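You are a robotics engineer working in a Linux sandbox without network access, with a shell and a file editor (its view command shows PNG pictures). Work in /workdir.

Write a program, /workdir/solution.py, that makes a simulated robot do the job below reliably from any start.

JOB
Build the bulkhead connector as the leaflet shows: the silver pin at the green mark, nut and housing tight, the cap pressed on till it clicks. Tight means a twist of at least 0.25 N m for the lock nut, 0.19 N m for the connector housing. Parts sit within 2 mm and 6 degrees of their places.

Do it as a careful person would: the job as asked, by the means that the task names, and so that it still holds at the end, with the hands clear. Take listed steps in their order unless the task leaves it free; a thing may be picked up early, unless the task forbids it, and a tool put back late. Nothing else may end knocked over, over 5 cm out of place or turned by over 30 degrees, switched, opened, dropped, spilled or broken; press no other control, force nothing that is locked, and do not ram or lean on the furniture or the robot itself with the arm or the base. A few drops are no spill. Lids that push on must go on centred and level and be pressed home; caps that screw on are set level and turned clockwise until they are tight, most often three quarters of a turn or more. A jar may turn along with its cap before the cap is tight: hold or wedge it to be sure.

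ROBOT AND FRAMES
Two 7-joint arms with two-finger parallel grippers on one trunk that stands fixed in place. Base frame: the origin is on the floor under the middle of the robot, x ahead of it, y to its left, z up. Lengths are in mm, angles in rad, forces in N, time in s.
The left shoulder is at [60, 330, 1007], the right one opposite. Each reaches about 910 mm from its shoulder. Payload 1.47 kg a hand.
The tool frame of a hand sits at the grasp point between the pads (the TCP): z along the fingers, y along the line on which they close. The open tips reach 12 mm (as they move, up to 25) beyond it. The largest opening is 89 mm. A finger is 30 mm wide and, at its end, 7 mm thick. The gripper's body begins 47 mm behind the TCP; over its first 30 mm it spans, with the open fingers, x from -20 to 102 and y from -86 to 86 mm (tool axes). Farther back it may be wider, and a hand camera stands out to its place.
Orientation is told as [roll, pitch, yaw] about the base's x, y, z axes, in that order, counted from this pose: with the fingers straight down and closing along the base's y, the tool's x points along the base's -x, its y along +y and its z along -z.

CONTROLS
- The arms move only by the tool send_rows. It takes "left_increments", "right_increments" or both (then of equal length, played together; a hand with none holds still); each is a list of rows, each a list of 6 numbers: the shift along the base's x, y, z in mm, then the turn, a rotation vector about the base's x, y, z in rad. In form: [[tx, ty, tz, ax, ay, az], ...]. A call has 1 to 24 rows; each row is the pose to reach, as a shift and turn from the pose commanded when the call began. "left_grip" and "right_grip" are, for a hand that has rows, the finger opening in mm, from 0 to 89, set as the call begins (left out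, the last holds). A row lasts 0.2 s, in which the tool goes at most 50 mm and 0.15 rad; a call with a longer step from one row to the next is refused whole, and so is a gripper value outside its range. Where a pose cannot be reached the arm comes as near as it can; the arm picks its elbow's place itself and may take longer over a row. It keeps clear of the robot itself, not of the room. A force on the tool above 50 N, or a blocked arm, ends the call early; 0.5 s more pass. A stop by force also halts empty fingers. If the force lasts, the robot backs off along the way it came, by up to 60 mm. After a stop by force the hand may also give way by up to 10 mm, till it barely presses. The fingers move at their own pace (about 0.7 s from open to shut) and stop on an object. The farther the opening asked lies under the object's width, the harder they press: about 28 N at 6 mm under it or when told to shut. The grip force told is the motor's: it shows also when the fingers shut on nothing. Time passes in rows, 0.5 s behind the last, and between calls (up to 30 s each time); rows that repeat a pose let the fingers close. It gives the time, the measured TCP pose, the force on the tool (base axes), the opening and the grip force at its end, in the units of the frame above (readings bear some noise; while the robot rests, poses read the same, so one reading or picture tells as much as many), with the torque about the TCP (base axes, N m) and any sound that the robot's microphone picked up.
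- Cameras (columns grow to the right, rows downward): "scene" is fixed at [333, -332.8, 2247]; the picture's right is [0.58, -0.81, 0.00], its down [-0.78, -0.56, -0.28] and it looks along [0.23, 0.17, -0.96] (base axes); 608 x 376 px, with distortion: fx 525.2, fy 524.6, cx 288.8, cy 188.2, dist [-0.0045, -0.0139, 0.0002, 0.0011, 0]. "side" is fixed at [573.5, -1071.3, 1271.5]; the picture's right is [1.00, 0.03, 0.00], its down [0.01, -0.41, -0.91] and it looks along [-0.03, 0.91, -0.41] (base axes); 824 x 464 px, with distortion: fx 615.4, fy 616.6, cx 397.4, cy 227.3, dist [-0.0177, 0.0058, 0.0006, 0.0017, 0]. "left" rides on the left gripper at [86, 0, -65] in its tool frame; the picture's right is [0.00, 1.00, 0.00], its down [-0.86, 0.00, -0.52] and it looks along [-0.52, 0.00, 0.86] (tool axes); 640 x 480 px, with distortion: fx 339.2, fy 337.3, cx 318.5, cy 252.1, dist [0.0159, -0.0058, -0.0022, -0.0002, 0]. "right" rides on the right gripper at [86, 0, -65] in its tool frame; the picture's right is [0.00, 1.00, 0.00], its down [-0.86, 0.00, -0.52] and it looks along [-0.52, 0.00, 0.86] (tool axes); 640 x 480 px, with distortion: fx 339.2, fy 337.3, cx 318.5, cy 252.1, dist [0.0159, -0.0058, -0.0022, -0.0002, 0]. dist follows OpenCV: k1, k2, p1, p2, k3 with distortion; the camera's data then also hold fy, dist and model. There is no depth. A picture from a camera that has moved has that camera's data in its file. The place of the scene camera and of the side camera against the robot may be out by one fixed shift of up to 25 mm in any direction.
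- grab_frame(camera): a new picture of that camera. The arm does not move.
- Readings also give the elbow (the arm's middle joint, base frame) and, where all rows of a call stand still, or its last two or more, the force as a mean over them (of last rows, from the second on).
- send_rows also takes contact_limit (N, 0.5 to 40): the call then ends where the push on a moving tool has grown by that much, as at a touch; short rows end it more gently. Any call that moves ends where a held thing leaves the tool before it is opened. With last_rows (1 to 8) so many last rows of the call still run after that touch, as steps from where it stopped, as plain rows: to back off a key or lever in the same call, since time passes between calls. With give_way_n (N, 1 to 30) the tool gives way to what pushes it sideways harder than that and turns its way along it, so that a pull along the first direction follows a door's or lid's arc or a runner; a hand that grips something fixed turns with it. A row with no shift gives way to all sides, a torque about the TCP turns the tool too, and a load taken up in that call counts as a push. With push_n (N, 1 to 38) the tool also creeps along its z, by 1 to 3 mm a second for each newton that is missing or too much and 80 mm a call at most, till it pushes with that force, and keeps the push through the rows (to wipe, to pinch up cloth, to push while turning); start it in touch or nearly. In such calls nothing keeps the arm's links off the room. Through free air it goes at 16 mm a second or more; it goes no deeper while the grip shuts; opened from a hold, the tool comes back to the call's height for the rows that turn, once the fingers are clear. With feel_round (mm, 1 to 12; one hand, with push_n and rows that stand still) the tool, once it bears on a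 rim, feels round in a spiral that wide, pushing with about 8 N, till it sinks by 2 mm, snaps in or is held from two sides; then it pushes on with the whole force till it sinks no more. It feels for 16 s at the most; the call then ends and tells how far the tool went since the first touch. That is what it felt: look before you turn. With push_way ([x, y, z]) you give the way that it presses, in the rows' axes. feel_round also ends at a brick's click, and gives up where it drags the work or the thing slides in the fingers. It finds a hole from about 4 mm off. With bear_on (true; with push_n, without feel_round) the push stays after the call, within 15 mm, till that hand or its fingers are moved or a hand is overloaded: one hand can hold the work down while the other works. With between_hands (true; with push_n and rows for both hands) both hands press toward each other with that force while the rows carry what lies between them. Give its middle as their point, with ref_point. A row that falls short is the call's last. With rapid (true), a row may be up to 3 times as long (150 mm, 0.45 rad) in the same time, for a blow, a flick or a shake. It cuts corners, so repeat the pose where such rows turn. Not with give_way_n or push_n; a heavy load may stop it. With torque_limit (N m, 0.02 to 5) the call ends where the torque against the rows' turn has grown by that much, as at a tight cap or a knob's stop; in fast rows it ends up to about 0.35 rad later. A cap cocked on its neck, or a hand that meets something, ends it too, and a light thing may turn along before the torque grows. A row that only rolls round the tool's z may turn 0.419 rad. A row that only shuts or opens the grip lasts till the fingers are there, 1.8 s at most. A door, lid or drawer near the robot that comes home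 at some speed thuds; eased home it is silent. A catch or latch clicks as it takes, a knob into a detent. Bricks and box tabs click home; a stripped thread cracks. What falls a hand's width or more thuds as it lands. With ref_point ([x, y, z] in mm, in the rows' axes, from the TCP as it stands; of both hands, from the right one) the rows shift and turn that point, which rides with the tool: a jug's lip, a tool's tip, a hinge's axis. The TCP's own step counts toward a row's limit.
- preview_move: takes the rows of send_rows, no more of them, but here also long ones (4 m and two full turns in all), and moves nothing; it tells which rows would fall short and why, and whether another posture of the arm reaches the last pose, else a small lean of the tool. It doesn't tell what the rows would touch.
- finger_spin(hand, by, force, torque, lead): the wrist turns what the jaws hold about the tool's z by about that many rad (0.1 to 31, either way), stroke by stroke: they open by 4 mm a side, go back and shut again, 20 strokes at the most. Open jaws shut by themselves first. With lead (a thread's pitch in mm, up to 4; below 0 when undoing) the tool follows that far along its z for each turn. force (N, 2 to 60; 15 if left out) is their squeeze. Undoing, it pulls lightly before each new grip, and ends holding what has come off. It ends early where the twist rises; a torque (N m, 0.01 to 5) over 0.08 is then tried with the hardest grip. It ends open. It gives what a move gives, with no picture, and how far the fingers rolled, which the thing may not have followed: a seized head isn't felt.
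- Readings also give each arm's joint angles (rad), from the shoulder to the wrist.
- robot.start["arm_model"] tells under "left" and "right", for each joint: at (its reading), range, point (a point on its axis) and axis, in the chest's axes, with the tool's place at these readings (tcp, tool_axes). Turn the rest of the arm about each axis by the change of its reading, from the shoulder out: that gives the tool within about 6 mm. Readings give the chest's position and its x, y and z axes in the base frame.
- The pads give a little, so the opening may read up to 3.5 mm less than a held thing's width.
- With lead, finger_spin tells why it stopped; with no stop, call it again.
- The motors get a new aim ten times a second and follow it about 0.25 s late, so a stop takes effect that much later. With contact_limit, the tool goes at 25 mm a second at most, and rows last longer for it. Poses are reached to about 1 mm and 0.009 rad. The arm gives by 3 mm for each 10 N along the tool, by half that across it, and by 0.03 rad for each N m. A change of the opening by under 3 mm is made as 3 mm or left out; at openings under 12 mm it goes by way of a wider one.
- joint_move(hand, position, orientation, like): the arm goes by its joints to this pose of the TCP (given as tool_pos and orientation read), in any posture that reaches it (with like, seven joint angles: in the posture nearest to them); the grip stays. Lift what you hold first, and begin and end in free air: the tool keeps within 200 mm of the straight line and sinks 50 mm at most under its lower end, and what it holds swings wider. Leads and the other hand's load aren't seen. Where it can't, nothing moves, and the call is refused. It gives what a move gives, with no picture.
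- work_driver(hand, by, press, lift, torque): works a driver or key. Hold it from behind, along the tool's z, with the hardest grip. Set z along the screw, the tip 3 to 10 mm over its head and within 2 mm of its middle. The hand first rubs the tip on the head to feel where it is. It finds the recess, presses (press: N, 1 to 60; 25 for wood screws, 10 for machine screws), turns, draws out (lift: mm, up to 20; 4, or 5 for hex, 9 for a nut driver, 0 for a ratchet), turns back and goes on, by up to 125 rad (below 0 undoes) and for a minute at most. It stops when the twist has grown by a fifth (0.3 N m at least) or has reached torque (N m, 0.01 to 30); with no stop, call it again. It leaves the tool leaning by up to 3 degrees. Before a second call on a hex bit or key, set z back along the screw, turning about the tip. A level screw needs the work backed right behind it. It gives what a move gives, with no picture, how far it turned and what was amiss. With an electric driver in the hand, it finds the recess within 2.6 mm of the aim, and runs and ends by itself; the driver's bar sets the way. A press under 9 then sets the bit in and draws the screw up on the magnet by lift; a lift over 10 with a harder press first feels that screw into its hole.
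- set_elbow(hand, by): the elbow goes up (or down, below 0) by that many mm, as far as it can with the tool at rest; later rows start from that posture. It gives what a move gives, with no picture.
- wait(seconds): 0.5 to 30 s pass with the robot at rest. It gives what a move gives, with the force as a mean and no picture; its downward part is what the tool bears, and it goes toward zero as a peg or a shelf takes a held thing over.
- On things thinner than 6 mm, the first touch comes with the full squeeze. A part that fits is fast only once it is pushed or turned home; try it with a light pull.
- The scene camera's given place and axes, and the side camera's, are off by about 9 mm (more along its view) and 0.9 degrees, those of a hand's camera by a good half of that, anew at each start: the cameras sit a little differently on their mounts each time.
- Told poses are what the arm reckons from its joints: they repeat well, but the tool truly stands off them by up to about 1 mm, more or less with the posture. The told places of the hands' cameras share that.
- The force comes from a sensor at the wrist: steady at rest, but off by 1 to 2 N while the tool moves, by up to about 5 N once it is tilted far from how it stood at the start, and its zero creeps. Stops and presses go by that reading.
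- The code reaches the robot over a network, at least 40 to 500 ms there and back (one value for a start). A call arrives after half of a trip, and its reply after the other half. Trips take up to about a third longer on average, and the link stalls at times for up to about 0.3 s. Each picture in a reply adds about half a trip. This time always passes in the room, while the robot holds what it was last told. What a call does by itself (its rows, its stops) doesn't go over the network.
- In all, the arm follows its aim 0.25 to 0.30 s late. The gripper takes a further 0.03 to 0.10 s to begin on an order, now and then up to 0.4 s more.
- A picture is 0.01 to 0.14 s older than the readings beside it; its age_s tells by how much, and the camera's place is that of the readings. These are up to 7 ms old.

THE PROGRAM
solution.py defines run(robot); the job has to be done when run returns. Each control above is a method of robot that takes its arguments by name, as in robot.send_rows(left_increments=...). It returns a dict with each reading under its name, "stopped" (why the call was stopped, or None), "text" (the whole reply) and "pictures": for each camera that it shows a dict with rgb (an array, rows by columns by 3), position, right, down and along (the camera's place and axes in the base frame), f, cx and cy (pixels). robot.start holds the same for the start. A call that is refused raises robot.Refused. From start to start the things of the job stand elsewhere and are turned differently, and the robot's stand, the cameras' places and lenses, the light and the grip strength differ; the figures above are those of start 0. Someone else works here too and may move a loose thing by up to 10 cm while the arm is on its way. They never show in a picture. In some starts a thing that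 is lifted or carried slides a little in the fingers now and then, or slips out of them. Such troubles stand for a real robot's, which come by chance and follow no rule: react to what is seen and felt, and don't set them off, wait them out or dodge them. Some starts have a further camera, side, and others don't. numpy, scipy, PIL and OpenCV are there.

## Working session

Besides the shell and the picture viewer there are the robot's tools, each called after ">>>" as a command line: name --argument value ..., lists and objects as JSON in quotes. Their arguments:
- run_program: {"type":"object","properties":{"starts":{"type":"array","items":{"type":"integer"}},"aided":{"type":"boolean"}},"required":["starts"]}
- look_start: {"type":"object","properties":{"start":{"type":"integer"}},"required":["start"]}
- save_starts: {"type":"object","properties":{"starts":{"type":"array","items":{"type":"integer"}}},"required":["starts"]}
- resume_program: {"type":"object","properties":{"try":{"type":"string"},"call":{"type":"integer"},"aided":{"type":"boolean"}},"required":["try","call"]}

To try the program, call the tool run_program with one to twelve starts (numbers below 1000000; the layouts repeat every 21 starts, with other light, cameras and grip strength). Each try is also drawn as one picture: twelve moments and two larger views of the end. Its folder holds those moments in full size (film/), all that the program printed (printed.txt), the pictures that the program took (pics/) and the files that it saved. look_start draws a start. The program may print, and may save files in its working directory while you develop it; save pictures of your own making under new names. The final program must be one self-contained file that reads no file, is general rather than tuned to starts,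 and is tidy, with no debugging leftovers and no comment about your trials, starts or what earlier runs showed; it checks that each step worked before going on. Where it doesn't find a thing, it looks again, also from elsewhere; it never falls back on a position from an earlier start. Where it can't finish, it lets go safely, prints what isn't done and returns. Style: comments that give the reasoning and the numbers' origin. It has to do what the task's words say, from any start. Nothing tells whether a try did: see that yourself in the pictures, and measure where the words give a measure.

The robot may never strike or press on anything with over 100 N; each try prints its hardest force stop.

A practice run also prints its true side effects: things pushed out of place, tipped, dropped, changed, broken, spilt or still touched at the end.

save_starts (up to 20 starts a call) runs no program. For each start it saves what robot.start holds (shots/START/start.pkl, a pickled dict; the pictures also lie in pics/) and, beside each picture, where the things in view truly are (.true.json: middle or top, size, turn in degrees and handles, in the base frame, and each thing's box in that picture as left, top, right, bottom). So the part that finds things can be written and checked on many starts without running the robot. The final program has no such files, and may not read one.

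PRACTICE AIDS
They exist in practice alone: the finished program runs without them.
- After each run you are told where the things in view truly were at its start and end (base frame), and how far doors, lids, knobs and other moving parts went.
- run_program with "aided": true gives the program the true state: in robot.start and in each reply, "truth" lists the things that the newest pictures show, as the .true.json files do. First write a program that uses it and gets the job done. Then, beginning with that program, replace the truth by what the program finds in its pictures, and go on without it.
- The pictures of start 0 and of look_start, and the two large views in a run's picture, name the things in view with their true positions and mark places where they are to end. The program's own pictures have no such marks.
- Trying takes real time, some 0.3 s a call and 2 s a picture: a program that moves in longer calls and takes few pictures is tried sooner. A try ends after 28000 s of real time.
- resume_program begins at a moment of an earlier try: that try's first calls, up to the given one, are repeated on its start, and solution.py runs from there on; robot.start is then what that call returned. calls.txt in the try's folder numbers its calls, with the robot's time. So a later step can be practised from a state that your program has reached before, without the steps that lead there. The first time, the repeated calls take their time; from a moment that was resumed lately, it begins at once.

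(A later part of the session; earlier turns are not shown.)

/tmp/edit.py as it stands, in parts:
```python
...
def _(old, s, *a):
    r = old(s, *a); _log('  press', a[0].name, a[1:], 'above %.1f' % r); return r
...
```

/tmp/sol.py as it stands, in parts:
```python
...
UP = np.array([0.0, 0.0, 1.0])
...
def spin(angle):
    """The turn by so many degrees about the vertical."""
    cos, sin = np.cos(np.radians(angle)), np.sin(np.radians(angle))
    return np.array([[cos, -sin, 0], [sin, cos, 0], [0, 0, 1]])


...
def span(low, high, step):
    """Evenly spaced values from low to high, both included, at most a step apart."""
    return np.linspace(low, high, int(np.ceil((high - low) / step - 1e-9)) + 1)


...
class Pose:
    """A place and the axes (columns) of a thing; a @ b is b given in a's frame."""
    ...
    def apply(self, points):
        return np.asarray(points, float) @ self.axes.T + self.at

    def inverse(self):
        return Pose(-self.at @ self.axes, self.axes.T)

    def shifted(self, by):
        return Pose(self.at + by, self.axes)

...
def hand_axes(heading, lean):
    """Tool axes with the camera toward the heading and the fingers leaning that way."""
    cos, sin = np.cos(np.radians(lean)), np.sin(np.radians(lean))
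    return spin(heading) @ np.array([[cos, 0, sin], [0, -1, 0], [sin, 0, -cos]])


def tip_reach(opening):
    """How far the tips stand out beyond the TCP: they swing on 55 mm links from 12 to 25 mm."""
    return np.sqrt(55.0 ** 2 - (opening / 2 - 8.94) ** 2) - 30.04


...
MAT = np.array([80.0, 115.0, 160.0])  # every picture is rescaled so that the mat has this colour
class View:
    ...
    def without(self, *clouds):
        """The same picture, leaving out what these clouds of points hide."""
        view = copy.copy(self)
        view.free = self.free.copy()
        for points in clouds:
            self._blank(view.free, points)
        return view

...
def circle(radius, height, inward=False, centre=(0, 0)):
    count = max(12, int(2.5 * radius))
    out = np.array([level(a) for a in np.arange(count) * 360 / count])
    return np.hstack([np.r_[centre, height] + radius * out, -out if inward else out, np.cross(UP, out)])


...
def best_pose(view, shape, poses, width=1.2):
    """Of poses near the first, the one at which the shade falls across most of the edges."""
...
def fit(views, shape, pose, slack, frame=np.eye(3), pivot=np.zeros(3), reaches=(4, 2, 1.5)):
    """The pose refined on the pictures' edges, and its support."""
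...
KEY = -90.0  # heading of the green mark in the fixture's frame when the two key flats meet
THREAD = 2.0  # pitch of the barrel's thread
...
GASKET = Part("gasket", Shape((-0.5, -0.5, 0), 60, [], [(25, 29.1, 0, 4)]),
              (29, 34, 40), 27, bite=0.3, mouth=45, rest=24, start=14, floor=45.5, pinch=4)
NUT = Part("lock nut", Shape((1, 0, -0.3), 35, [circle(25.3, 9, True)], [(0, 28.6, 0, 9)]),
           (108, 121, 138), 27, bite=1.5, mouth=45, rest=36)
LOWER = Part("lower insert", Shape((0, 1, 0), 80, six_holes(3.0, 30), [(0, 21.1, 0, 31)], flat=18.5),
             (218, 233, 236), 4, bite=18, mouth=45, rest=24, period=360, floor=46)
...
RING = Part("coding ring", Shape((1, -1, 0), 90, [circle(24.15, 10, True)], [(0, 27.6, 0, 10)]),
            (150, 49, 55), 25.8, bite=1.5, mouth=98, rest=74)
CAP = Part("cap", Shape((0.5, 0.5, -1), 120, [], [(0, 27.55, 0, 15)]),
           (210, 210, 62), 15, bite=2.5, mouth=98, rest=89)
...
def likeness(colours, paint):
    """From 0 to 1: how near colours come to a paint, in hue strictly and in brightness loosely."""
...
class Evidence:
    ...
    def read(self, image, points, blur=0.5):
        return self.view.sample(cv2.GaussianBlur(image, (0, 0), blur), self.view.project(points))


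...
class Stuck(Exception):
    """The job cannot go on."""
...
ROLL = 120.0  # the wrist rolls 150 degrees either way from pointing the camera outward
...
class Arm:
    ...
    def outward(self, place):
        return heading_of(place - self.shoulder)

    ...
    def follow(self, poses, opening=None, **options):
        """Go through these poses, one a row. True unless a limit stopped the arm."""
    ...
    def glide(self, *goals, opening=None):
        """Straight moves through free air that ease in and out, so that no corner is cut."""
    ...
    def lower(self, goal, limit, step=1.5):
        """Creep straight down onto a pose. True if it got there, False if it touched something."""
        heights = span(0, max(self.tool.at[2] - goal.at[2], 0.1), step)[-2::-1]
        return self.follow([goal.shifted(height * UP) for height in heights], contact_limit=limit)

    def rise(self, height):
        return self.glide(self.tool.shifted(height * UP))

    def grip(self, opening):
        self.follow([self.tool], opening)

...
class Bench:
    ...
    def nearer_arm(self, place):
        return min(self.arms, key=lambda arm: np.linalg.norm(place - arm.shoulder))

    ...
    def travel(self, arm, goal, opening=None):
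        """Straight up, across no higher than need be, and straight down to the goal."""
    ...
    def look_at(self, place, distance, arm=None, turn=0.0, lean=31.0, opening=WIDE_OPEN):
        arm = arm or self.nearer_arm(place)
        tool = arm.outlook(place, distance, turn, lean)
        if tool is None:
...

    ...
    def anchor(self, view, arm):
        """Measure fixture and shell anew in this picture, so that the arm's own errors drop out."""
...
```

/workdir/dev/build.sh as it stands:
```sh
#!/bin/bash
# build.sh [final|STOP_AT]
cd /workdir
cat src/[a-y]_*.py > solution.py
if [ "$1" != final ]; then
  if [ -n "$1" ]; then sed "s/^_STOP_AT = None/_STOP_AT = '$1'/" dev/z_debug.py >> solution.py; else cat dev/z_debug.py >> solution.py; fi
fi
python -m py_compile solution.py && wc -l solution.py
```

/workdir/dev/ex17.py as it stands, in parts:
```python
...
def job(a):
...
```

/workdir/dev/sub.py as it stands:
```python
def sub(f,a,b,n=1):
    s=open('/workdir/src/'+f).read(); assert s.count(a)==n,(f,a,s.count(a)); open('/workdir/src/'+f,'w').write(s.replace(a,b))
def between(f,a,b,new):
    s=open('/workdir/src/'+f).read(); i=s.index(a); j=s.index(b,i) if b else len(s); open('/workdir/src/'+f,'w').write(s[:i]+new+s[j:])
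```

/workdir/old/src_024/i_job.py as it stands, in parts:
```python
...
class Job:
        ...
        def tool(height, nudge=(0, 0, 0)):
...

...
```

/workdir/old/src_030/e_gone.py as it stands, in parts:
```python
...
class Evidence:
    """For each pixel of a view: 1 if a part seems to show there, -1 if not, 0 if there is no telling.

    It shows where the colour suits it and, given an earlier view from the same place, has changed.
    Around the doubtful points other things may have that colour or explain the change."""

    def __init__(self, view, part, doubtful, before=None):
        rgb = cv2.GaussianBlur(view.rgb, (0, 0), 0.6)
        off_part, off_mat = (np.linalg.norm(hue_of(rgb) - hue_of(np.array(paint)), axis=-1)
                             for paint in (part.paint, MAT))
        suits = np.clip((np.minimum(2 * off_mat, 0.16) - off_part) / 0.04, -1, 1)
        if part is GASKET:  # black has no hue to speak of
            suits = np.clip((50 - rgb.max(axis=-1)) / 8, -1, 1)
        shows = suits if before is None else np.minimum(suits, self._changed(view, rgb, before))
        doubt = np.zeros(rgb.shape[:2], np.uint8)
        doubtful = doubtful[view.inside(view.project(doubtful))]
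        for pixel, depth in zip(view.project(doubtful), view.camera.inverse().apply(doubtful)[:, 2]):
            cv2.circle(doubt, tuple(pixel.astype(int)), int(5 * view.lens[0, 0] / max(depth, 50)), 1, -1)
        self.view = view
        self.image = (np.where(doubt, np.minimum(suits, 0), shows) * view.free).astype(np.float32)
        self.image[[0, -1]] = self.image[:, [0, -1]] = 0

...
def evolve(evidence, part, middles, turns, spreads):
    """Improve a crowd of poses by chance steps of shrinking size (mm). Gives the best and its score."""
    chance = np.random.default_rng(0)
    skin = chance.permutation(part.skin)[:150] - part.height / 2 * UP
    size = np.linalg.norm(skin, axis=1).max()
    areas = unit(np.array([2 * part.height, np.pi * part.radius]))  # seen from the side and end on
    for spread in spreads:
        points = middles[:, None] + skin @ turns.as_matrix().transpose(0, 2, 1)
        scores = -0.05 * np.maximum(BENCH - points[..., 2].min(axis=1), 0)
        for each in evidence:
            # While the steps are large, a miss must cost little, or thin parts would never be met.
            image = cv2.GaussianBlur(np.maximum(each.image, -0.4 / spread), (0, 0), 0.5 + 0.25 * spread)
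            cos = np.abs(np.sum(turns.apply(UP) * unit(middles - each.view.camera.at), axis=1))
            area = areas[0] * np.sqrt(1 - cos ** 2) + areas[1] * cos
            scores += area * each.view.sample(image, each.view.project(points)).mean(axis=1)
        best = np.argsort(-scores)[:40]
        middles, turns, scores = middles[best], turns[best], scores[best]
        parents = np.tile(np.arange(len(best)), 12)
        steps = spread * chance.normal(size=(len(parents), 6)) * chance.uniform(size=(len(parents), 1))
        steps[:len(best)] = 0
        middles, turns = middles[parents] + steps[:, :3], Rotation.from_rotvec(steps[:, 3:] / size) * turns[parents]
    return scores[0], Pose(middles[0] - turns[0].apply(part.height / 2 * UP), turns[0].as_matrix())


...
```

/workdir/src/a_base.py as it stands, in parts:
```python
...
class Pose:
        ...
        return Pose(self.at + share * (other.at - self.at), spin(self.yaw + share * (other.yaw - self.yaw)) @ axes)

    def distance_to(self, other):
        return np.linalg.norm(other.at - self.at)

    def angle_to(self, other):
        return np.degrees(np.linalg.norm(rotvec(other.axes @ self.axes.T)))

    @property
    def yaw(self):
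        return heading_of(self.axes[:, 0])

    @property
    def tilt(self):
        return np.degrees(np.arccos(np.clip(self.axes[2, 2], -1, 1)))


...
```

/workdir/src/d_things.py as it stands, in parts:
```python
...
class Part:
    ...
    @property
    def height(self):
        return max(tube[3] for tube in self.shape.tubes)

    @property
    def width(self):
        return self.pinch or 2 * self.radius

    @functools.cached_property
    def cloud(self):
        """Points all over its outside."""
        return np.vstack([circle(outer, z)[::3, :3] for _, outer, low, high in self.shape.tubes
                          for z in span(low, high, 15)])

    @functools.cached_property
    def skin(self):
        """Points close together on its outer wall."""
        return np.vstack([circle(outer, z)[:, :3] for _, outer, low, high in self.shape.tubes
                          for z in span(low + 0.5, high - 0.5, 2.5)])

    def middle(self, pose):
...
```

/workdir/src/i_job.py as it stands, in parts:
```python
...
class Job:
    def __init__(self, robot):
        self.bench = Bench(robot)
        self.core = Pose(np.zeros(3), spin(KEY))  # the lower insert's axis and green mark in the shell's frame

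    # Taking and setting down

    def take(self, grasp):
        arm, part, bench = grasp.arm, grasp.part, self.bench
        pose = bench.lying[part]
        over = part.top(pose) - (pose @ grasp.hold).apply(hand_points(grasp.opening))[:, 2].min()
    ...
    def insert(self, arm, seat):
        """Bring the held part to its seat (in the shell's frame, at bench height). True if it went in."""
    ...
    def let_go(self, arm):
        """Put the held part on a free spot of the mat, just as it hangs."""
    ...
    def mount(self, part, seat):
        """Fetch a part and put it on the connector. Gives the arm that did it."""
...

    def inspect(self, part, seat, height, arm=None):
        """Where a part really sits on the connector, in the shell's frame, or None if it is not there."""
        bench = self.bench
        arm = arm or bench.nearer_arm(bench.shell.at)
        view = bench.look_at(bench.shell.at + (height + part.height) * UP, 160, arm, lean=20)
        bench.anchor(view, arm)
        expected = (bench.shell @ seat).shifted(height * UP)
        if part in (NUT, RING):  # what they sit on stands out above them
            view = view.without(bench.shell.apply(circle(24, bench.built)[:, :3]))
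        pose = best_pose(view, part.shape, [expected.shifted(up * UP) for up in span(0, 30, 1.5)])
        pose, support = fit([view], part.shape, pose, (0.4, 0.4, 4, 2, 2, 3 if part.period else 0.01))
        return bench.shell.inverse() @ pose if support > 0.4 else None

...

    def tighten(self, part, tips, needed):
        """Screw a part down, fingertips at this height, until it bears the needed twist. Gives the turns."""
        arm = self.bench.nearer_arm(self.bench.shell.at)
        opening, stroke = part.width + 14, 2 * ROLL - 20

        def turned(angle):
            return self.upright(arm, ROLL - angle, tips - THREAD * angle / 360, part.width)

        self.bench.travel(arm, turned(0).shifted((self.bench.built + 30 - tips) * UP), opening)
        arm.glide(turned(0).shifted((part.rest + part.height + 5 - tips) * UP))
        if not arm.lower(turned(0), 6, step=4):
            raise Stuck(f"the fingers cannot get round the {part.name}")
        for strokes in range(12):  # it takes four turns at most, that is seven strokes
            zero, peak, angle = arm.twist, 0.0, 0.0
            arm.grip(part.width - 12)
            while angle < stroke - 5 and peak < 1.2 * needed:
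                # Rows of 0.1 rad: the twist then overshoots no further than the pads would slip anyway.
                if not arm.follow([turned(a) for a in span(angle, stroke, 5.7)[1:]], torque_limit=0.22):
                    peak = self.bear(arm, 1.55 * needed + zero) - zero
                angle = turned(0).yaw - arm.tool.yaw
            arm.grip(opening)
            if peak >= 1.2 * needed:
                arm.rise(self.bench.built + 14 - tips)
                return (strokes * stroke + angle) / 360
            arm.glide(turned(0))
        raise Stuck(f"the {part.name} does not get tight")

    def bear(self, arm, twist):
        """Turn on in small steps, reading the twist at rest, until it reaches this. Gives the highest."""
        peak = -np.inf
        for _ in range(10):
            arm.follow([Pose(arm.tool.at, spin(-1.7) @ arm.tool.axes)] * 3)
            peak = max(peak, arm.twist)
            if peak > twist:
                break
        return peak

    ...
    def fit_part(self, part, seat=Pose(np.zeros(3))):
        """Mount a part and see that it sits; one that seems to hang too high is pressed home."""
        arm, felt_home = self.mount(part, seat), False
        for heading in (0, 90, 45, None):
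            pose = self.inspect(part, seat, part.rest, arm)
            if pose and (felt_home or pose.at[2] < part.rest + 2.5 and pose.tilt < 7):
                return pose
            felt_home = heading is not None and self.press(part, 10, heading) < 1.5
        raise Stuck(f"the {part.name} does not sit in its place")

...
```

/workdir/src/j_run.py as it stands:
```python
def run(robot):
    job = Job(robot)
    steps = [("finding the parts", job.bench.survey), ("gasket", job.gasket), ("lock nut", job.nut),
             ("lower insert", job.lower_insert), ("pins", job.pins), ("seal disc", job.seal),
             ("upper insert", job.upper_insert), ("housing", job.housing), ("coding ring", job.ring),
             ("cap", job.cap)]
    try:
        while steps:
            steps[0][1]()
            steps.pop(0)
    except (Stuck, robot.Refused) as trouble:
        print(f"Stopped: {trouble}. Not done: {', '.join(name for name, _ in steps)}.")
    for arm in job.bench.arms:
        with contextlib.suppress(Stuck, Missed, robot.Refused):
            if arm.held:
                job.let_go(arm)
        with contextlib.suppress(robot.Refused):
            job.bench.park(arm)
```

View /workdir/pics/m.png

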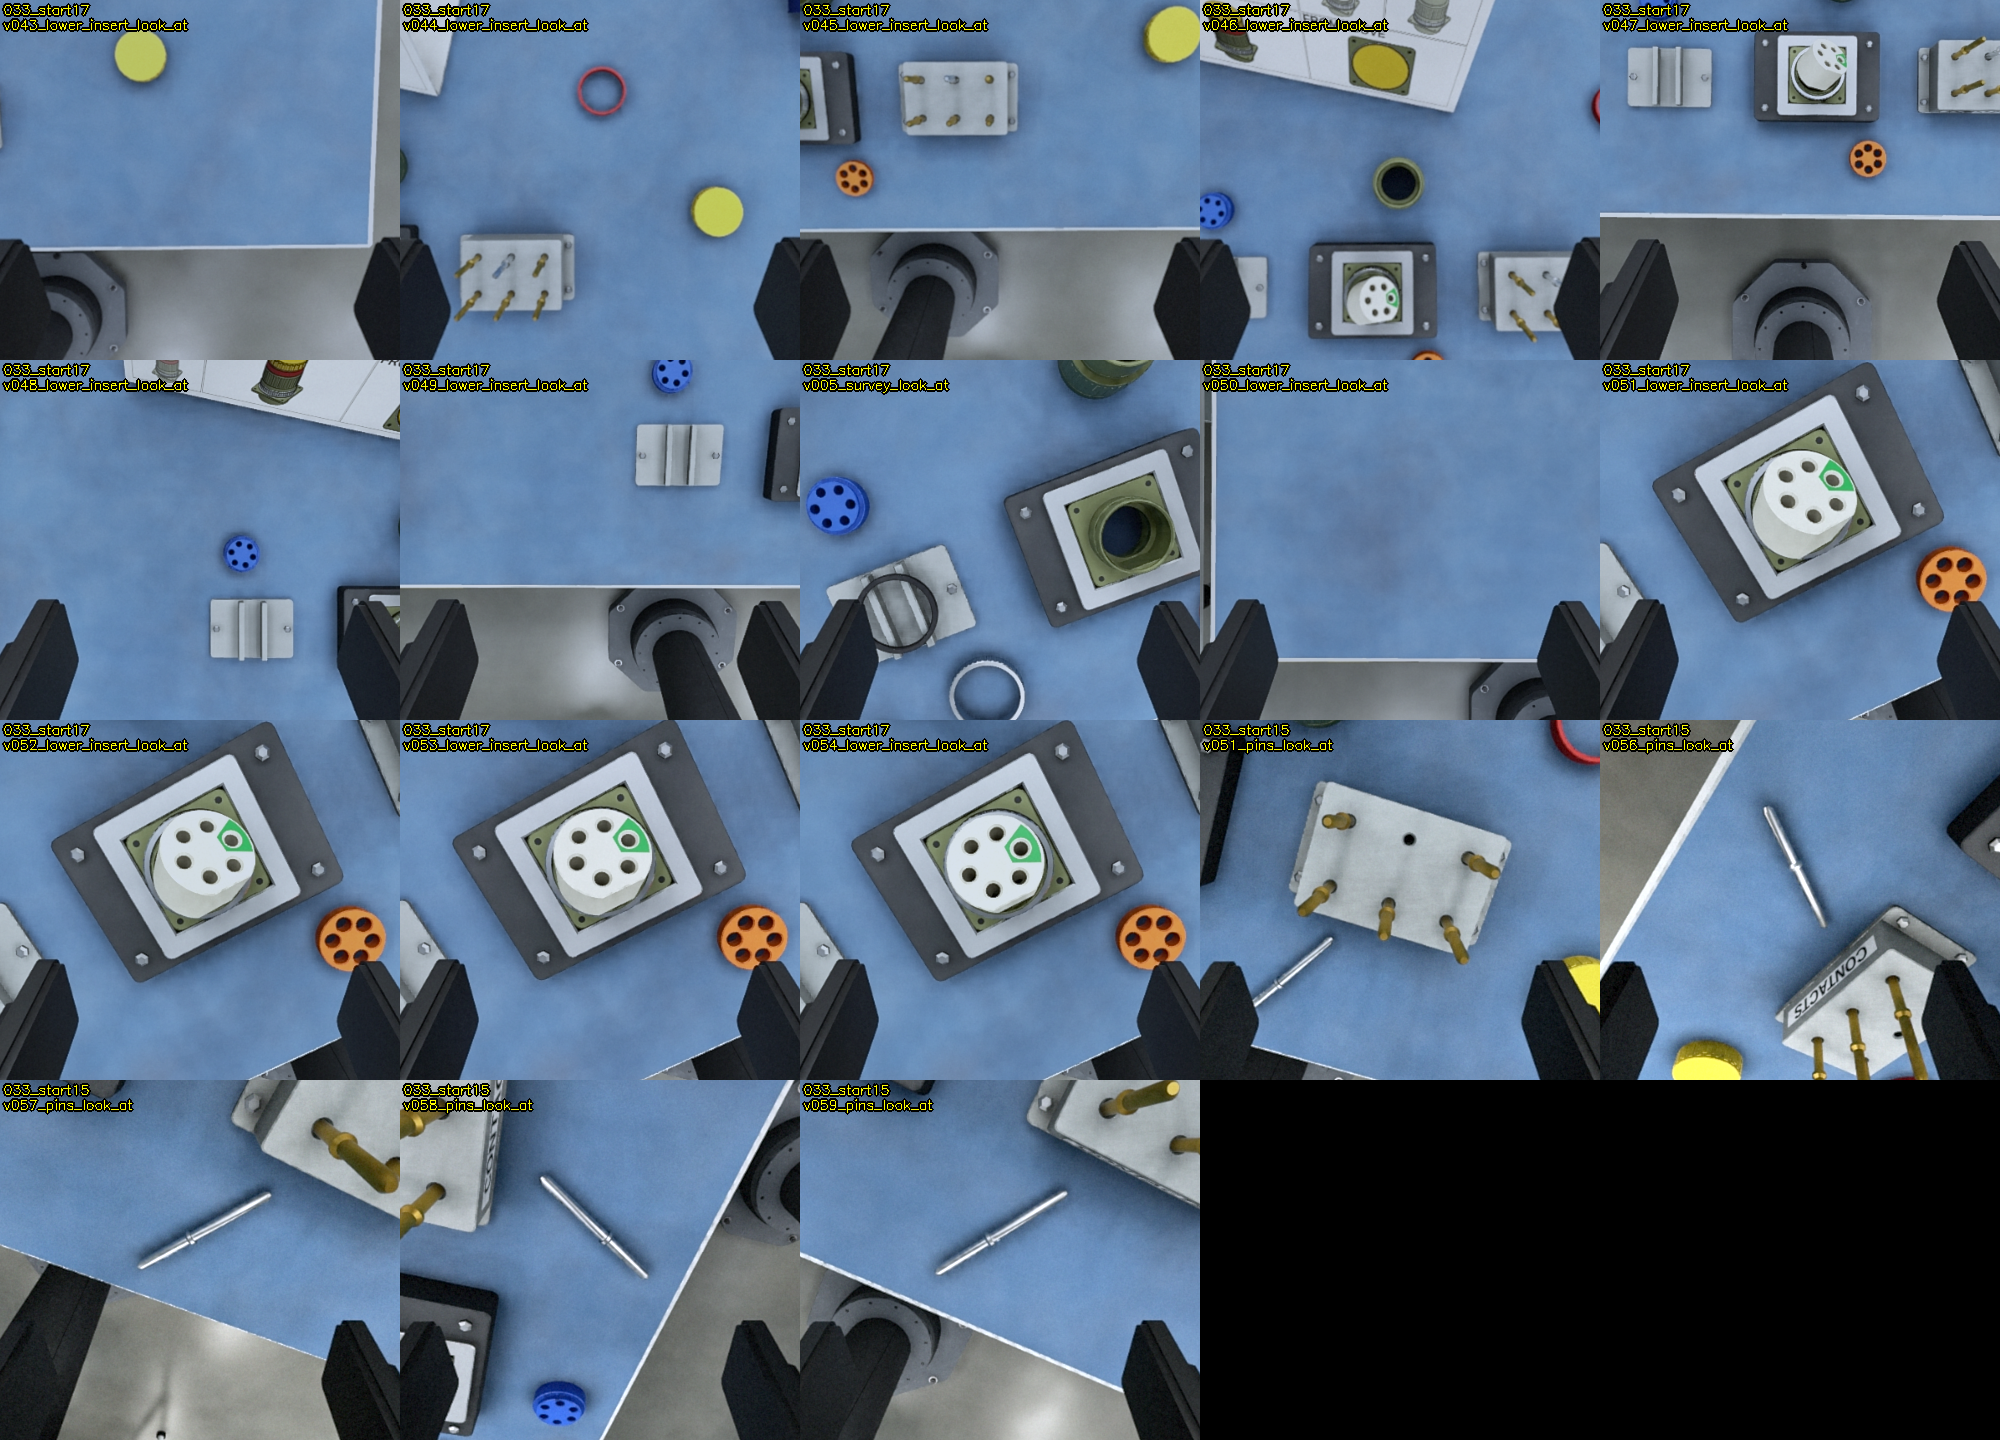

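```bash
cd /workdir; cp -r src old/src_036; python - <<'E'
import sys; sys.path.insert(0,'dev')
from sub import *
between('i_job.py','    def tighten(self','    def bear(self','''    def tighten(self, part, tips, needed):
        """Screw a part down, fingertips at this height, until it bears the needed twist. Gives the turns."""
        bench, arm = self.bench, self.fitter
        opening, stroke = part.width + 14, 2 * ROLL - 20
        start = self.upright(ROLL, tips, part.width)
        bench.travel(arm, start.shifted((bench.built + 30 - tips) * UP), opening)
        arm.glide(start.shifted((part.rest + part.height + 5 - tips) * UP))
        if not arm.lower(start, 6, step=4):
            raise Stuck(f"the fingers cannot get round the {part.name}")
        for strokes in range(12):  # it takes four turns at most, that is seven strokes
            zero, peak, angle = arm.twist, 0.0, 0.0
            arm.grip(part.width - 12)
            while angle < stroke - 5 and peak < 1.2 * needed:
                # Rows of 0.1 rad: the twist then overshoots no further than the pads would slip anyway.
                rows = [Pose(arm.tool.at - THREAD * turn / 360 * UP, spin(-turn) @ arm.tool.axes)
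                        for turn in span(0, stroke - angle, 5.7)[1:]]
                if not arm.follow(rows, torque_limit=0.22):
                    peak = self.bear(arm, 1.55 * needed + zero) - zero
                angle = start.yaw - arm.tool.yaw
            arm.grip(opening)
            if peak >= 1.2 * needed:
                arm.rise(bench.built + 14 - tips)
                return (strokes * stroke + angle) / 360
            # The part has drawn the hand aside, so the first move misses by that much. A grip off
            # the middle would lever the shell out of its pocket.
            arm.glide(start)
            arm.glide(start)
        raise Stuck(f"the {part.name} does not get tight")

''')
between('i_job.py','    def inspect(self','    def tighten(self','''    def inspect(self, part, seat):
        """Where a part really sits on the connector, in the shell's frame, or None if it is not there."""
        bench = self.bench
        view = bench.look_at(bench.shell.at + (part.rest + part.height) * UP, 160, self.fitter, lean=20)
        bench.anchor(view, self.fitter)
        expected = (bench.shell @ seat).shifted(part.rest * UP)
        if part in (NUT, RING):  # what they sit on stands out above them
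            view = view.without(bench.shell.apply(circle(24, bench.built)[:, :3]))
        pose = best_pose(view, part.shape, [expected.shifted(up * UP) for up in span(0, 30, 1.5)])
        pose, support = fit([view], part.shape, pose, (0.4, 0.4, 4, 2, 2, 3 if part.period else 0.01))
        return bench.shell.inverse() @ pose if support > 0.4 else None

    def upright(self, heading, tips, opening):
        """The tool straight down over the connector, its fingertips at this height."""
        place = self.bench.shell.at + (tips + tip_reach(opening)) * UP
        return Pose(place, hand_axes(self.fitter.outward(place) + heading, 0))

    def press(self, part, force, heading=0.0):
        """Press a part down with the fingertips. Gives how far it still stands above its rest."""
        bench, arm = self.bench, self.fitter
        opening = 0 if part in (LOWER, CAP) else 2 * part.radius - (4 if part is GASKET else 6)
        top = part.rest + part.height
        bench.travel(arm, self.upright(heading, bench.built + 30, opening), opening)
        arm.lower(self.upright(heading, top - 2, opening), 5, step=2.5)
        arm.follow([arm.tool] * 8, push_n=force)
        above = arm.tool.at[2] - self.upright(heading, top, opening).at[2]
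        # The arm's aim has sunk by 0.7 mm a newton. Spread fingers open, lest they take the part along.
        arm.glide(arm.tool.shifted((bench.built + 20 - top + 0.7 * force) * UP), opening=1.15 * opening)
        return above

''')
sub('i_job.py','''        self.core = Pose(np.zeros(3), spin(KEY))  # the lower insert's axis and green mark in the shell's frame
''','''        self.core = Pose(np.zeros(3), spin(KEY))  # the lower insert's axis and green mark in the shell's frame

    @property
    def fitter(self):
        """The arm that inspects, presses and turns. The arms disagree by up to 2 mm, so one does it all."""
        return self.bench.nearer_arm(self.bench.first_place)
''')
sub('i_job.py','''        arm, felt_home = self.mount(part, seat), False
        for heading in (0, 90, 45, None):
            pose = self.inspect(part, seat, part.rest, arm)
''','''        self.mount(part, seat)
        felt_home = False
        for heading in (0, 90, 45, None):
            pose = self.inspect(part, seat)
''')
sub('i_job.py','''    @property
    def fitter(self):
        """The arm that inspects, presses and turns. The arms disagree by up to 2 mm, so one does it all."""
        return self.bench.nearer_arm(self.bench.first_place)
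''','''    @functools.cached_property
    def fitter(self):
        """The arm that inspects, presses and turns. The arms disagree by up to 2 mm, so one does it all."""
        return self.bench.nearer_arm(self.bench.shell.at)
''')
sub('e_gone.py','''        doubt = np.zeros(rgb.shape[:2], np.uint8)
''','''        doubt = np.ones(rgb.shape[:2], np.uint8)
        mat = cv2.findNonZero(cv2.erode((likeness(rgb, MAT) > 0.5).astype(np.uint8), np.ones((7, 7))))
        if mat is not None:
            cv2.fillConvexPoly(doubt, cv2.convexHull(mat), 0)
''')
sub('e_gone.py','''    Around the doubtful points other things may have that colour or explain the change."""''','''    Beyond the mat and around the doubtful points other things may have that colour or explain the change."""''')
sub('e_gone.py','''        for each in evidence:
            # While''','''        if near is not None:
            scores -= 0.05 * np.maximum(np.linalg.norm(middles - near, axis=1) - 30, 0)
        for each in evidence:
            # While''')
sub('j_run.py','''                job.let_go(arm)
''','''                job.let_go(arm)
            elif arm.grip_force > 5:
                arm.grip(arm.opening + 12)
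''')
s=open('dev/z_debug.py').read()
s=s.replace('''def _(old, s, part, seat, height, *a):
    p = old(s, part, seat, height, *a);''','''def _(old, s, part, seat):
    height = part.rest; p = old(s, part, seat);''')
open('dev/z_debug.py','w').write(s)
E
dev/build.sh; time python dev/ex17.py
```

```text
1725 solution.py
start0 0 gold p tilt 88 | 0.74 [ 2.2 -1.9  0.8] tilt  93 h  122 | 2.63 [ 0.3 -1.2  1.7] tilt  88 h  -58 | 1.6 2.3s
start0 1 lower  tilt 90 | 0.96 [ 8.1 -0.7  8.3] tilt  78 h  152 | 4.00 [ 0.3 -0.8  0.7] tilt  90 h -119 | 2.2 2.6s
start0 2 silver tilt 116 | 0.48 [ 1.1 -0.4 -0.7] tilt  71 h  -66 | 1.13 [  3.5 -11.5   3. ] tilt  62 h  -68 | 1.4 1.8s
start0 5 gasket tilt 25 | 2.32 [ 0.5 -1.2 -2. ] tilt  23 h  105 | 3.97 [ 0.1 -1.1 -1.7] tilt  24 h  106 | 2.2 2.9s
start0 6 gold p tilt 88 | 1.84 [ 0.7 -0.1  0.9] tilt  89 h   -4 | 3.36 [-1.5  0.   1. ] tilt  89 h   -4 | 1.4 2.0s
start1 5 gasket tilt 5 | 1.65 [-0.3 -1.  -0.3] tilt   6 h -119 | 3.41 [-0.2 -1.1 -1. ] tilt  10 h -129 | 1.9 2.4s
start1 8 gold p tilt 116 | 1.50 [-0.  -0.5  0.7] tilt  64 h  171 | 2.54 [ 0.  -0.6  0.1] tilt 116 h   -9 | 1.2 2.1s
start12 1 lower  tilt 90 | 2.67 [1.8 0.3 0.9] tilt  91 h   85 | 5.54 [ 1.2 -0.1  0.9] tilt  90 h   84 | 2.4 2.5s
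start12 3 housin tilt 32 | 1.43 [-10.5   0.1 -11.2] tilt  90 h  -22 | 2.72 [-2.3 -0.2 -0.4] tilt  39 h   -0 | 1.6 2.8s
start12 6 gold p tilt 98 | 1.89 [ 0.9 -0.7 -2.8] tilt  84 h  -64 | 2.53 [-0.4  0.2 -3.3] tilt  96 h  115 | 1.3 2.1s
start4 0 gold p tilt 56 | 1.04 [0.8 1.6 1.4] tilt  59 h   55 | 0.90 [0.4 1.1 1.4] tilt  56 h   57 | 1.5 1.8s
start4 1 lower  tilt 90 | 2.80 [ 0.6 -0.4  0.2] tilt  87 h  -35 | 5.72 [ 0.5 -0.4 -0. ] tilt  91 h  146 | 2.0 2.5s
start4 2 silver tilt 0 | 0.23 [ 322.5 -199.7   11. ] tilt 131 h -179 | 0.26 [ 336.3 -190.5  -14. ] tilt  53 h   30 | 1.3 1.8s
start4 5 gasket tilt 37 | 2.10 [ 0.5 -1.5 -0.5] tilt  39 h   93 | 3.44 [ 0.3 -1.3 -0.5] tilt  39 h   92 | 2.0 2.8s
start4 8 gold p tilt 74 | 1.54 [0.1 2.1 1. ] tilt  75 h   90 | 2.15 [-0.4  1.1 -2.1] tilt  72 h   90 | 1.6 1.6s
start8 1 lower  tilt 90 | 0.20 [0.7 1.9 3.9] tilt  72 h -167 | 1.80 [-0.7  0.7  1.2] tilt  89 h -156 | 1.5 2.4s
start8 2 silver tilt 88 | 1.64 [2.2 0.2 0.8] tilt  87 h  -32 | 3.06 [0.3 0.8 1.6] tilt  89 h  -34 | 1.3 2.1s
start8 6 gold p tilt 98 | 1.64 [ 0.4 -0.1  0.4] tilt  98 h   49 | 2.99 [0.8 0.4 0.4] tilt  98 h   50 | 1.4 1.8s
real	0m37.130s
user	1m7.994s
sys	0m2.948s
```

>>> run_program --starts '[32,36,38,40,41,48,53,57]' --aided true

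```text
start 32: the program ran to its end; ended at 989 s after 419 calls; force stops 0; side effects: none; picture: runs/037_start32/film.png
truly, at the start (base frame, mm): flange gasket middle [662.0, 172.0, 756.0], turned -93.0 degrees; lower insert middle [798.0, 46.0, 755.0], turned -55.0 degrees; earth pin middle [685.0, -185.0, 787.0], turned -90.0 degrees; contact pin middle [685.0, -221.0, 785.0], turned -90.0 degrees; contact pin middle [645.0, -149.0, 785.0], turned -90.0 degrees; contact pin middle [645.0, -185.0, 785.0], turned -90.0 degrees; contact pin middle [645.0, -221.0, 785.0], turned -90.0 degrees; contact pin middle [685.0, -149.0, 785.0], turned -90.0 degrees; seal disc middle [547.0, 270.0, 744.0], turned 108.0 degrees; upper insert middle [666.0, 289.0, 747.0], turned -172.0 degrees; coding ring middle [822.0, -159.0, 745.0], turned -105.0 degrees; lock nut middle [566.0, 157.0, 745.0], turned 64.0 degrees; connector housing middle [786.0, -56.0, 770.0], turned 146.0 degrees; dust cap middle [735.0, -319.0, 747.0], turned -122.0 degrees; connector shell middle [665.0, 0.0, 763.0], turned -90.0 degrees
truly, at the end (base frame, mm): flange gasket middle [665.0, -1.0, 766.0], turned -90.0 degrees; lower insert middle [666.0, 0.0, 779.0], turned -91.0 degrees; earth pin middle [664.0, -13.0, 790.0], turned -92.0 degrees; contact pin middle [676.0, 5.0, 788.0], turned -61.0 degrees; contact pin middle [654.0, -6.0, 788.0], turned -61.0 degrees; contact pin middle [665.0, 12.0, 788.0], turned -92.0 degrees; contact pin middle [675.0, -7.0, 788.0], turned -61.0 degrees; contact pin middle [654.0, 6.0, 788.0], turned -61.0 degrees; seal disc middle [665.0, -1.0, 800.0], turned 28.0 degrees; upper insert middle [665.0, 0.0, 811.0], turned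 -152.0 degrees; coding ring middle [665.0, 1.0, 819.0], turned -90.0 degrees; lock nut middle [665.0, 0.0, 772.0], turned 41.0 degrees; connector housing middle [665.0, 0.0, 808.0], turned -161.0 degrees; dust cap middle [665.0, 0.0, 836.0], turned -95.0 degrees

start 36: the program ran to its end; ended at 268 s after 92 calls; force stops 0; side effects: none; picture: runs/037_start36/film.png
truly, at the start (base frame, mm): flange gasket middle [667.0, 221.0, 756.0], turned -96.0 degrees; lower insert middle [547.0, 290.0, 755.0], turned -18.0 degrees; earth pin middle [685.0, -135.0, 787.0], turned -90.0 degrees; contact pin middle [685.0, -171.0, 785.0], turned -90.0 degrees; contact pin middle [645.0, -99.0, 785.0], turned -90.0 degrees; contact pin middle [645.0, -135.0, 785.0], turned -90.0 degrees; contact pin middle [645.0, -171.0, 785.0], turned -90.0 degrees; contact pin middle [685.0, -99.0, 785.0], turned -90.0 degrees; seal disc middle [763.0, 41.0, 744.0], turned -123.0 degrees; upper insert middle [554.0, 79.0, 747.0], turned -143.0 degrees; coding ring middle [790.0, -223.0, 745.0], turned -21.0 degrees; lock nut middle [630.0, 419.0, 745.0], turned 115.0 degrees; connector housing middle [760.0, -51.0, 770.0], turned -64.0 degrees; dust cap middle [616.0, -282.0, 747.0], turned -117.0 degrees; connector shell middle [665.0, 50.0, 763.0], turned -90.0 degrees
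truly, at the end (base frame, mm): flange gasket middle [666.0, 49.0, 766.0], turned -90.0 degrees; lower insert middle [547.0, 290.0, 755.0], turned -18.0 degrees; earth pin middle [685.0, -135.0, 787.0], turned -90.0 degrees; contact pin middle [685.0, -171.0, 785.0], turned -90.0 degrees; contact pin middle [645.0, -99.0, 785.0], turned -90.0 degrees; contact pin middle [645.0, -135.0, 785.0], turned -90.0 degrees; contact pin middle [645.0, -171.0, 785.0], turned -90.0 degrees; contact pin middle [685.0, -99.0, 785.0], turned -90.0 degrees; seal disc middle [763.0, 41.0, 744.0], turned -123.0 degrees; upper insert middle [554.0, 79.0, 747.0], turned -143.0 degrees; coding ring middle [790.0, -223.0, 745.0], turned -21.0 degrees; lock nut middle [669.0, 239.0, 758.0], turned 117.0 degrees; connector housing middle [760.0, -51.0, 770.0], turned -64.0 degrees; dust cap middle [616.0, -282.0, 747.0], turned -117.0 degrees
the lock nut is not where it was; looking again
the lock nut slipped out of the fingers; looking again
Stopped: there is no clear way to take the lock nut. Not done: lock nut, lower insert, pins, seal disc, upper insert, housing, coding ring, cap.

start 38: the program ran to its end; ended at 905 s after 394 calls; force stops 0; side effects: none; picture: runs/037_start38/film.png
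truly, at the start (base frame, mm): flange gasket middle [665.0, 170.0, 756.0], turned -90.0 degrees; lower insert middle [558.0, 227.0, 755.0], turned 96.0 degrees; earth pin middle [685.0, -185.0, 787.0], turned -90.0 degrees; contact pin middle [685.0, -221.0, 785.0], turned -90.0 degrees; contact pin middle [645.0, -149.0, 785.0], turned -90.0 degrees; contact pin middle [645.0, -185.0, 785.0], turned -90.0 degrees; contact pin middle [645.0, -221.0, 785.0], turned -90.0 degrees; contact pin middle [685.0, -149.0, 785.0], turned -90.0 degrees; seal disc middle [572.0, -60.0, 744.0], turned -118.0 degrees; upper insert middle [753.0, 183.0, 747.0], turned 18.0 degrees; coding ring middle [871.0, -284.0, 745.0], turned 154.0 degrees; lock nut middle [577.0, 135.0, 745.0], turned -153.0 degrees; connector housing middle [784.0, -29.0, 770.0], turned -103.0 degrees; dust cap middle [731.0, -416.0, 747.0], turned -109.0 degrees; connector shell middle [665.0, 0.0, 763.0], turned -90.0 degrees
truly, at the end (base frame, mm): flange gasket middle [665.0, 0.0, 766.0], turned -91.0 degrees; lower insert middle [666.0, 1.0, 779.0], turned -91.0 degrees; earth pin middle [664.0, -12.0, 790.0], turned -92.0 degrees; contact pin middle [676.0, 7.0, 788.0], turned -50.0 degrees; contact pin middle [654.0, -5.0, 788.0], turned -61.0 degrees; contact pin middle [665.0, 13.0, 788.0], turned -84.0 degrees; contact pin middle [675.0, -6.0, 788.0], turned -63.0 degrees; contact pin middle [654.0, 7.0, 788.0], turned -54.0 degrees; seal disc middle [665.0, 1.0, 800.0], turned -152.0 degrees; upper insert middle [665.0, 1.0, 811.0], turned 28.0 degrees; coding ring middle [666.0, 0.0, 819.0], turned -141.0 degrees; lock nut middle [665.0, 0.0, 772.0], turned -174.0 degrees; connector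 housing middle [665.0, 0.0, 808.0], turned -86.0 degrees; dust cap middle [665.0, 0.0, 835.0], turned -73.0 degrees; harness clip middle [1029.0, -545.0, 752.0], turned -20.0 degrees
the housing is not where it was; looking again

start 40: the program ran to its end; ended at 1043 s after 403 calls; force stops 0; side effects: none; picture: runs/037_start40/film.png
truly, at the start (base frame, mm): flange gasket middle [665.0, 270.0, 756.0], turned -90.0 degrees; lower insert middle [802.0, 274.0, 755.0], turned -130.0 degrees; earth pin middle [685.0, -85.0, 787.0], turned -90.0 degrees; contact pin middle [685.0, -121.0, 785.0], turned -90.0 degrees; contact pin middle [645.0, -49.0, 785.0], turned -90.0 degrees; contact pin middle [645.0, -85.0, 785.0], turned -90.0 degrees; contact pin middle [645.0, -121.0, 785.0], turned -90.0 degrees; contact pin middle [685.0, -49.0, 785.0], turned -90.0 degrees; seal disc middle [723.0, 396.0, 744.0], turned 143.0 degrees; upper insert middle [566.0, 265.0, 747.0], turned -149.0 degrees; coding ring middle [577.0, 36.0, 745.0], turned -8.0 degrees; lock nut middle [611.0, 399.0, 745.0], turned 77.0 degrees; connector housing middle [804.0, 20.0, 770.0], turned -73.0 degrees; dust cap middle [830.0, -136.0, 747.0], turned 7.0 degrees; connector shell middle [665.0, 100.0, 763.0], turned -90.0 degrees
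truly, at the end (base frame, mm): flange gasket middle [665.0, 100.0, 766.0], turned -88.0 degrees; lower insert middle [667.0, 100.0, 779.0], turned -91.0 degrees; earth pin middle [665.0, 87.0, 790.0], turned -90.0 degrees; contact pin middle [677.0, 106.0, 788.0], turned -95.0 degrees; contact pin middle [655.0, 94.0, 788.0], turned -61.0 degrees; contact pin middle [666.0, 113.0, 788.0], turned -38.0 degrees; contact pin middle [676.0, 94.0, 788.0], turned -92.0 degrees; contact pin middle [655.0, 107.0, 788.0], turned -90.0 degrees; seal disc middle [665.0, 100.0, 800.0], turned 89.0 degrees; upper insert middle [665.0, 100.0, 811.0], turned 149.0 degrees; coding ring middle [666.0, 100.0, 819.0], turned 31.0 degrees; lock nut middle [665.0, 100.0, 772.0], turned 82.0 degrees; connector housing middle [665.0, 100.0, 808.0], turned -20.0 degrees; dust cap middle [665.0, 100.0, 835.0], turned 29.0 degrees; connector shell middle [665.0, 100.0, 763.0], turned -90.0 degrees; harness clip middle [1029.0, -445.0, 752.0], turned -20.0 degrees
the gold pin slipped out of the fingers; looking again

start 41: the program ran to its end; ended at 380 s after 142 calls; force stops 0; side effects: none; picture: runs/037_start41/film.png
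truly, at the start (base frame, mm): flange gasket middle [665.0, 70.0, 756.0], turned -90.0 degrees; lower insert middle [894.0, 84.0, 755.0], turned -4.0 degrees; earth pin middle [685.0, -285.0, 787.0], turned -90.0 degrees; contact pin middle [685.0, -321.0, 785.0], turned -90.0 degrees; contact pin middle [645.0, -249.0, 785.0], turned -90.0 degrees; contact pin middle [645.0, -285.0, 785.0], turned -90.0 degrees; contact pin middle [645.0, -321.0, 785.0], turned -90.0 degrees; contact pin middle [685.0, -249.0, 785.0], turned -90.0 degrees; seal disc middle [790.0, -43.0, 744.0], turned 123.0 degrees; upper insert middle [748.0, 260.0, 747.0], turned -128.0 degrees; coding ring middle [567.0, -203.0, 745.0], turned 12.0 degrees; lock nut middle [590.0, 171.0, 745.0], turned 28.0 degrees; connector housing middle [783.0, -229.0, 770.0], turned -66.0 degrees; dust cap middle [729.0, -392.0, 747.0], turned -49.0 degrees; connector shell middle [665.0, -100.0, 763.0], turned -90.0 degrees
truly, at the end (base frame, mm): flange gasket middle [665.0, -100.0, 766.0], turned -110.0 degrees; lower insert middle [894.0, 84.0, 755.0], turned -4.0 degrees; earth pin middle [685.0, -285.0, 787.0], turned -90.0 degrees; contact pin middle [685.0, -321.0, 785.0], turned -90.0 degrees; contact pin middle [645.0, -249.0, 785.0], turned -90.0 degrees; contact pin middle [645.0, -285.0, 785.0], turned -90.0 degrees; contact pin middle [645.0, -321.0, 785.0], turned -90.0 degrees; contact pin middle [685.0, -249.0, 785.0], turned -90.0 degrees; seal disc middle [790.0, -43.0, 744.0], turned 123.0 degrees; upper insert middle [748.0, 260.0, 747.0], turned -128.0 degrees; coding ring middle [567.0, -203.0, 745.0], turned 12.0 degrees; lock nut middle [665.0, -100.0, 772.0], turned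 -3.0 degrees; connector housing middle [783.0, -229.0, 770.0], turned -66.0 degrees; dust cap middle [729.0, -392.0, 747.0], turned -49.0 degrees; connector leaflet middle [966.0, -218.0, 873.0], turned -90.0 degrees; connector shell middle [665.0, -100.0, 763.0], turned -91.0 degrees
Stopped: there is no clear way to take the lower insert. Not done: lower insert, pins, seal disc, upper insert, housing, coding ring, cap.

start 48: the program ran to its end; ended at 987 s after 440 calls; force stops 0; side effects: none; picture: runs/037_start48/film.png
truly, at the start (base frame, mm): flange gasket middle [715.0, 220.0, 756.0], turned -90.0 degrees; lower insert middle [605.0, 67.0, 755.0], turned -57.0 degrees; earth pin middle [735.0, -135.0, 787.0], turned -90.0 degrees; contact pin middle [735.0, -171.0, 785.0], turned -90.0 degrees; contact pin middle [695.0, -99.0, 785.0], turned -90.0 degrees; contact pin middle [695.0, -135.0, 785.0], turned -90.0 degrees; contact pin middle [695.0, -171.0, 785.0], turned -90.0 degrees; contact pin middle [735.0, -99.0, 785.0], turned -90.0 degrees; seal disc middle [857.0, 191.0, 744.0], turned -61.0 degrees; upper insert middle [598.0, 183.0, 747.0], turned -17.0 degrees; coding ring middle [644.0, -252.0, 745.0], turned 110.0 degrees; lock nut middle [783.0, 325.0, 745.0], turned 39.0 degrees; connector housing middle [870.0, 101.0, 770.0], turned 67.0 degrees; dust cap middle [738.0, -286.0, 747.0], turned -37.0 degrees
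truly, at the end (base frame, mm): flange gasket middle [716.0, 50.0, 766.0], turned -150.0 degrees; lower insert middle [716.0, 51.0, 779.0], turned -91.0 degrees; earth pin middle [715.0, 38.0, 790.0], turned -91.0 degrees; contact pin middle [726.0, 57.0, 788.0], turned -61.0 degrees; contact pin middle [704.0, 45.0, 788.0], turned -61.0 degrees; contact pin middle [715.0, 63.0, 788.0], turned -60.0 degrees; contact pin middle [726.0, 44.0, 788.0], turned -31.0 degrees; contact pin middle [704.0, 57.0, 788.0], turned -65.0 degrees; seal disc middle [715.0, 50.0, 800.0], turned -91.0 degrees; upper insert middle [715.0, 50.0, 811.0], turned -31.0 degrees; coding ring middle [715.0, 50.0, 819.0], turned 91.0 degrees; lock nut middle [715.0, 50.0, 772.0], turned 7.0 degrees; connector housing middle [715.0, 50.0, 808.0], turned 128.0 degrees; dust cap middle [715.0, 50.0, 835.0], turned -40.0 degrees
the lock nut is not where it was; looking again

start 53: the program ran to its end; ended at 186 s after 70 calls; force stops 0; side effects: none; picture: runs/037_start53/film.png
truly, at the start (base frame, mm): flange gasket middle [662.0, 172.0, 756.0], turned -93.0 degrees; lower insert middle [798.0, 46.0, 755.0], turned -55.0 degrees; earth pin middle [685.0, -185.0, 787.0], turned -90.0 degrees; contact pin middle [685.0, -221.0, 785.0], turned -90.0 degrees; contact pin middle [645.0, -149.0, 785.0], turned -90.0 degrees; contact pin middle [645.0, -185.0, 785.0], turned -90.0 degrees; contact pin middle [645.0, -221.0, 785.0], turned -90.0 degrees; contact pin middle [685.0, -149.0, 785.0], turned -90.0 degrees; seal disc middle [547.0, 270.0, 744.0], turned 108.0 degrees; upper insert middle [666.0, 289.0, 747.0], turned -172.0 degrees; coding ring middle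 [822.0, -159.0, 745.0], turned -105.0 degrees; lock nut middle [566.0, 157.0, 745.0], turned 64.0 degrees; connector housing middle [786.0, -56.0, 770.0], turned 146.0 degrees; dust cap middle [735.0, -319.0, 747.0], turned -122.0 degrees; connector shell middle [665.0, 0.0, 763.0], turned -90.0 degrees
truly, at the end (base frame, mm): flange gasket middle [673.0, 182.0, 754.0], turned -94.0 degrees; lower insert middle [798.0, 46.0, 755.0], turned -55.0 degrees; earth pin middle [685.0, -185.0, 787.0], turned -90.0 degrees; contact pin middle [685.0, -221.0, 785.0], turned -90.0 degrees; contact pin middle [645.0, -149.0, 785.0], turned -90.0 degrees; contact pin middle [645.0, -185.0, 785.0], turned -90.0 degrees; contact pin middle [645.0, -221.0, 785.0], turned -90.0 degrees; contact pin middle [685.0, -149.0, 785.0], turned -90.0 degrees; seal disc middle [547.0, 270.0, 744.0], turned 108.0 degrees; upper insert middle [666.0, 289.0, 747.0], turned -172.0 degrees; coding ring middle [822.0, -159.0, 745.0], turned -105.0 degrees; lock nut middle [566.0, 157.0, 745.0], turned 64.0 degrees; connector housing middle [786.0, -56.0, 770.0], turned 146.0 degrees; dust cap middle [735.0, -319.0, 747.0], turned -122.0 degrees
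the gasket slipped out of the fingers; looking again
the gasket is not where it was; looking again
Stopped: there is no clear way to take the gasket. Not done: gasket, lock nut, lower insert, pins, seal disc, upper insert, housing, coding ring, cap.

start 57: the program ran to its end; ended at 917 s after 393 calls; force stops 0; side effects: none; picture: runs/037_start57/film.png
truly, at the start (base frame, mm): flange gasket middle [667.0, 221.0, 756.0], turned -96.0 degrees; lower insert middle [547.0, 290.0, 755.0], turned -18.0 degrees; earth pin middle [685.0, -135.0, 787.0], turned -90.0 degrees; contact pin middle [685.0, -171.0, 785.0], turned -90.0 degrees; contact pin middle [645.0, -99.0, 785.0], turned -90.0 degrees; contact pin middle [645.0, -135.0, 785.0], turned -90.0 degrees; contact pin middle [645.0, -171.0, 785.0], turned -90.0 degrees; contact pin middle [685.0, -99.0, 785.0], turned -90.0 degrees; seal disc middle [763.0, 41.0, 744.0], turned -123.0 degrees; upper insert middle [554.0, 79.0, 747.0], turned -143.0 degrees; coding ring middle [790.0, -223.0, 745.0], turned -21.0 degrees; lock nut middle [630.0, 419.0, 745.0], turned 115.0 degrees; connector housing middle [760.0, -51.0, 770.0], turned -64.0 degrees; dust cap middle [616.0, -282.0, 747.0], turned -117.0 degrees; connector shell middle [665.0, 50.0, 763.0], turned -90.0 degrees
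truly, at the end (base frame, mm): flange gasket middle [665.0, 50.0, 766.0], turned -122.0 degrees; lower insert middle [666.0, 50.0, 779.0], turned -90.0 degrees; earth pin middle [665.0, 38.0, 790.0], turned -90.0 degrees; contact pin middle [676.0, 44.0, 788.0], turned -40.0 degrees; contact pin middle [654.0, 57.0, 788.0], turned -91.0 degrees; contact pin middle [665.0, 63.0, 788.0], turned -60.0 degrees; contact pin middle [676.0, 57.0, 788.0], turned -80.0 degrees; contact pin middle [654.0, 44.0, 788.0], turned -90.0 degrees; seal disc middle [665.0, 50.0, 800.0], turned -90.0 degrees; upper insert middle [665.0, 50.0, 811.0], turned -150.0 degrees; coding ring middle [665.0, 50.0, 819.0], turned 3.0 degrees; lock nut middle [665.0, 50.0, 772.0], turned 115.0 degrees; connector housing middle [665.0, 50.0, 808.0], turned -45.0 degrees; dust cap middle [665.0, 50.0, 836.0], turned -51.0 degrees
```

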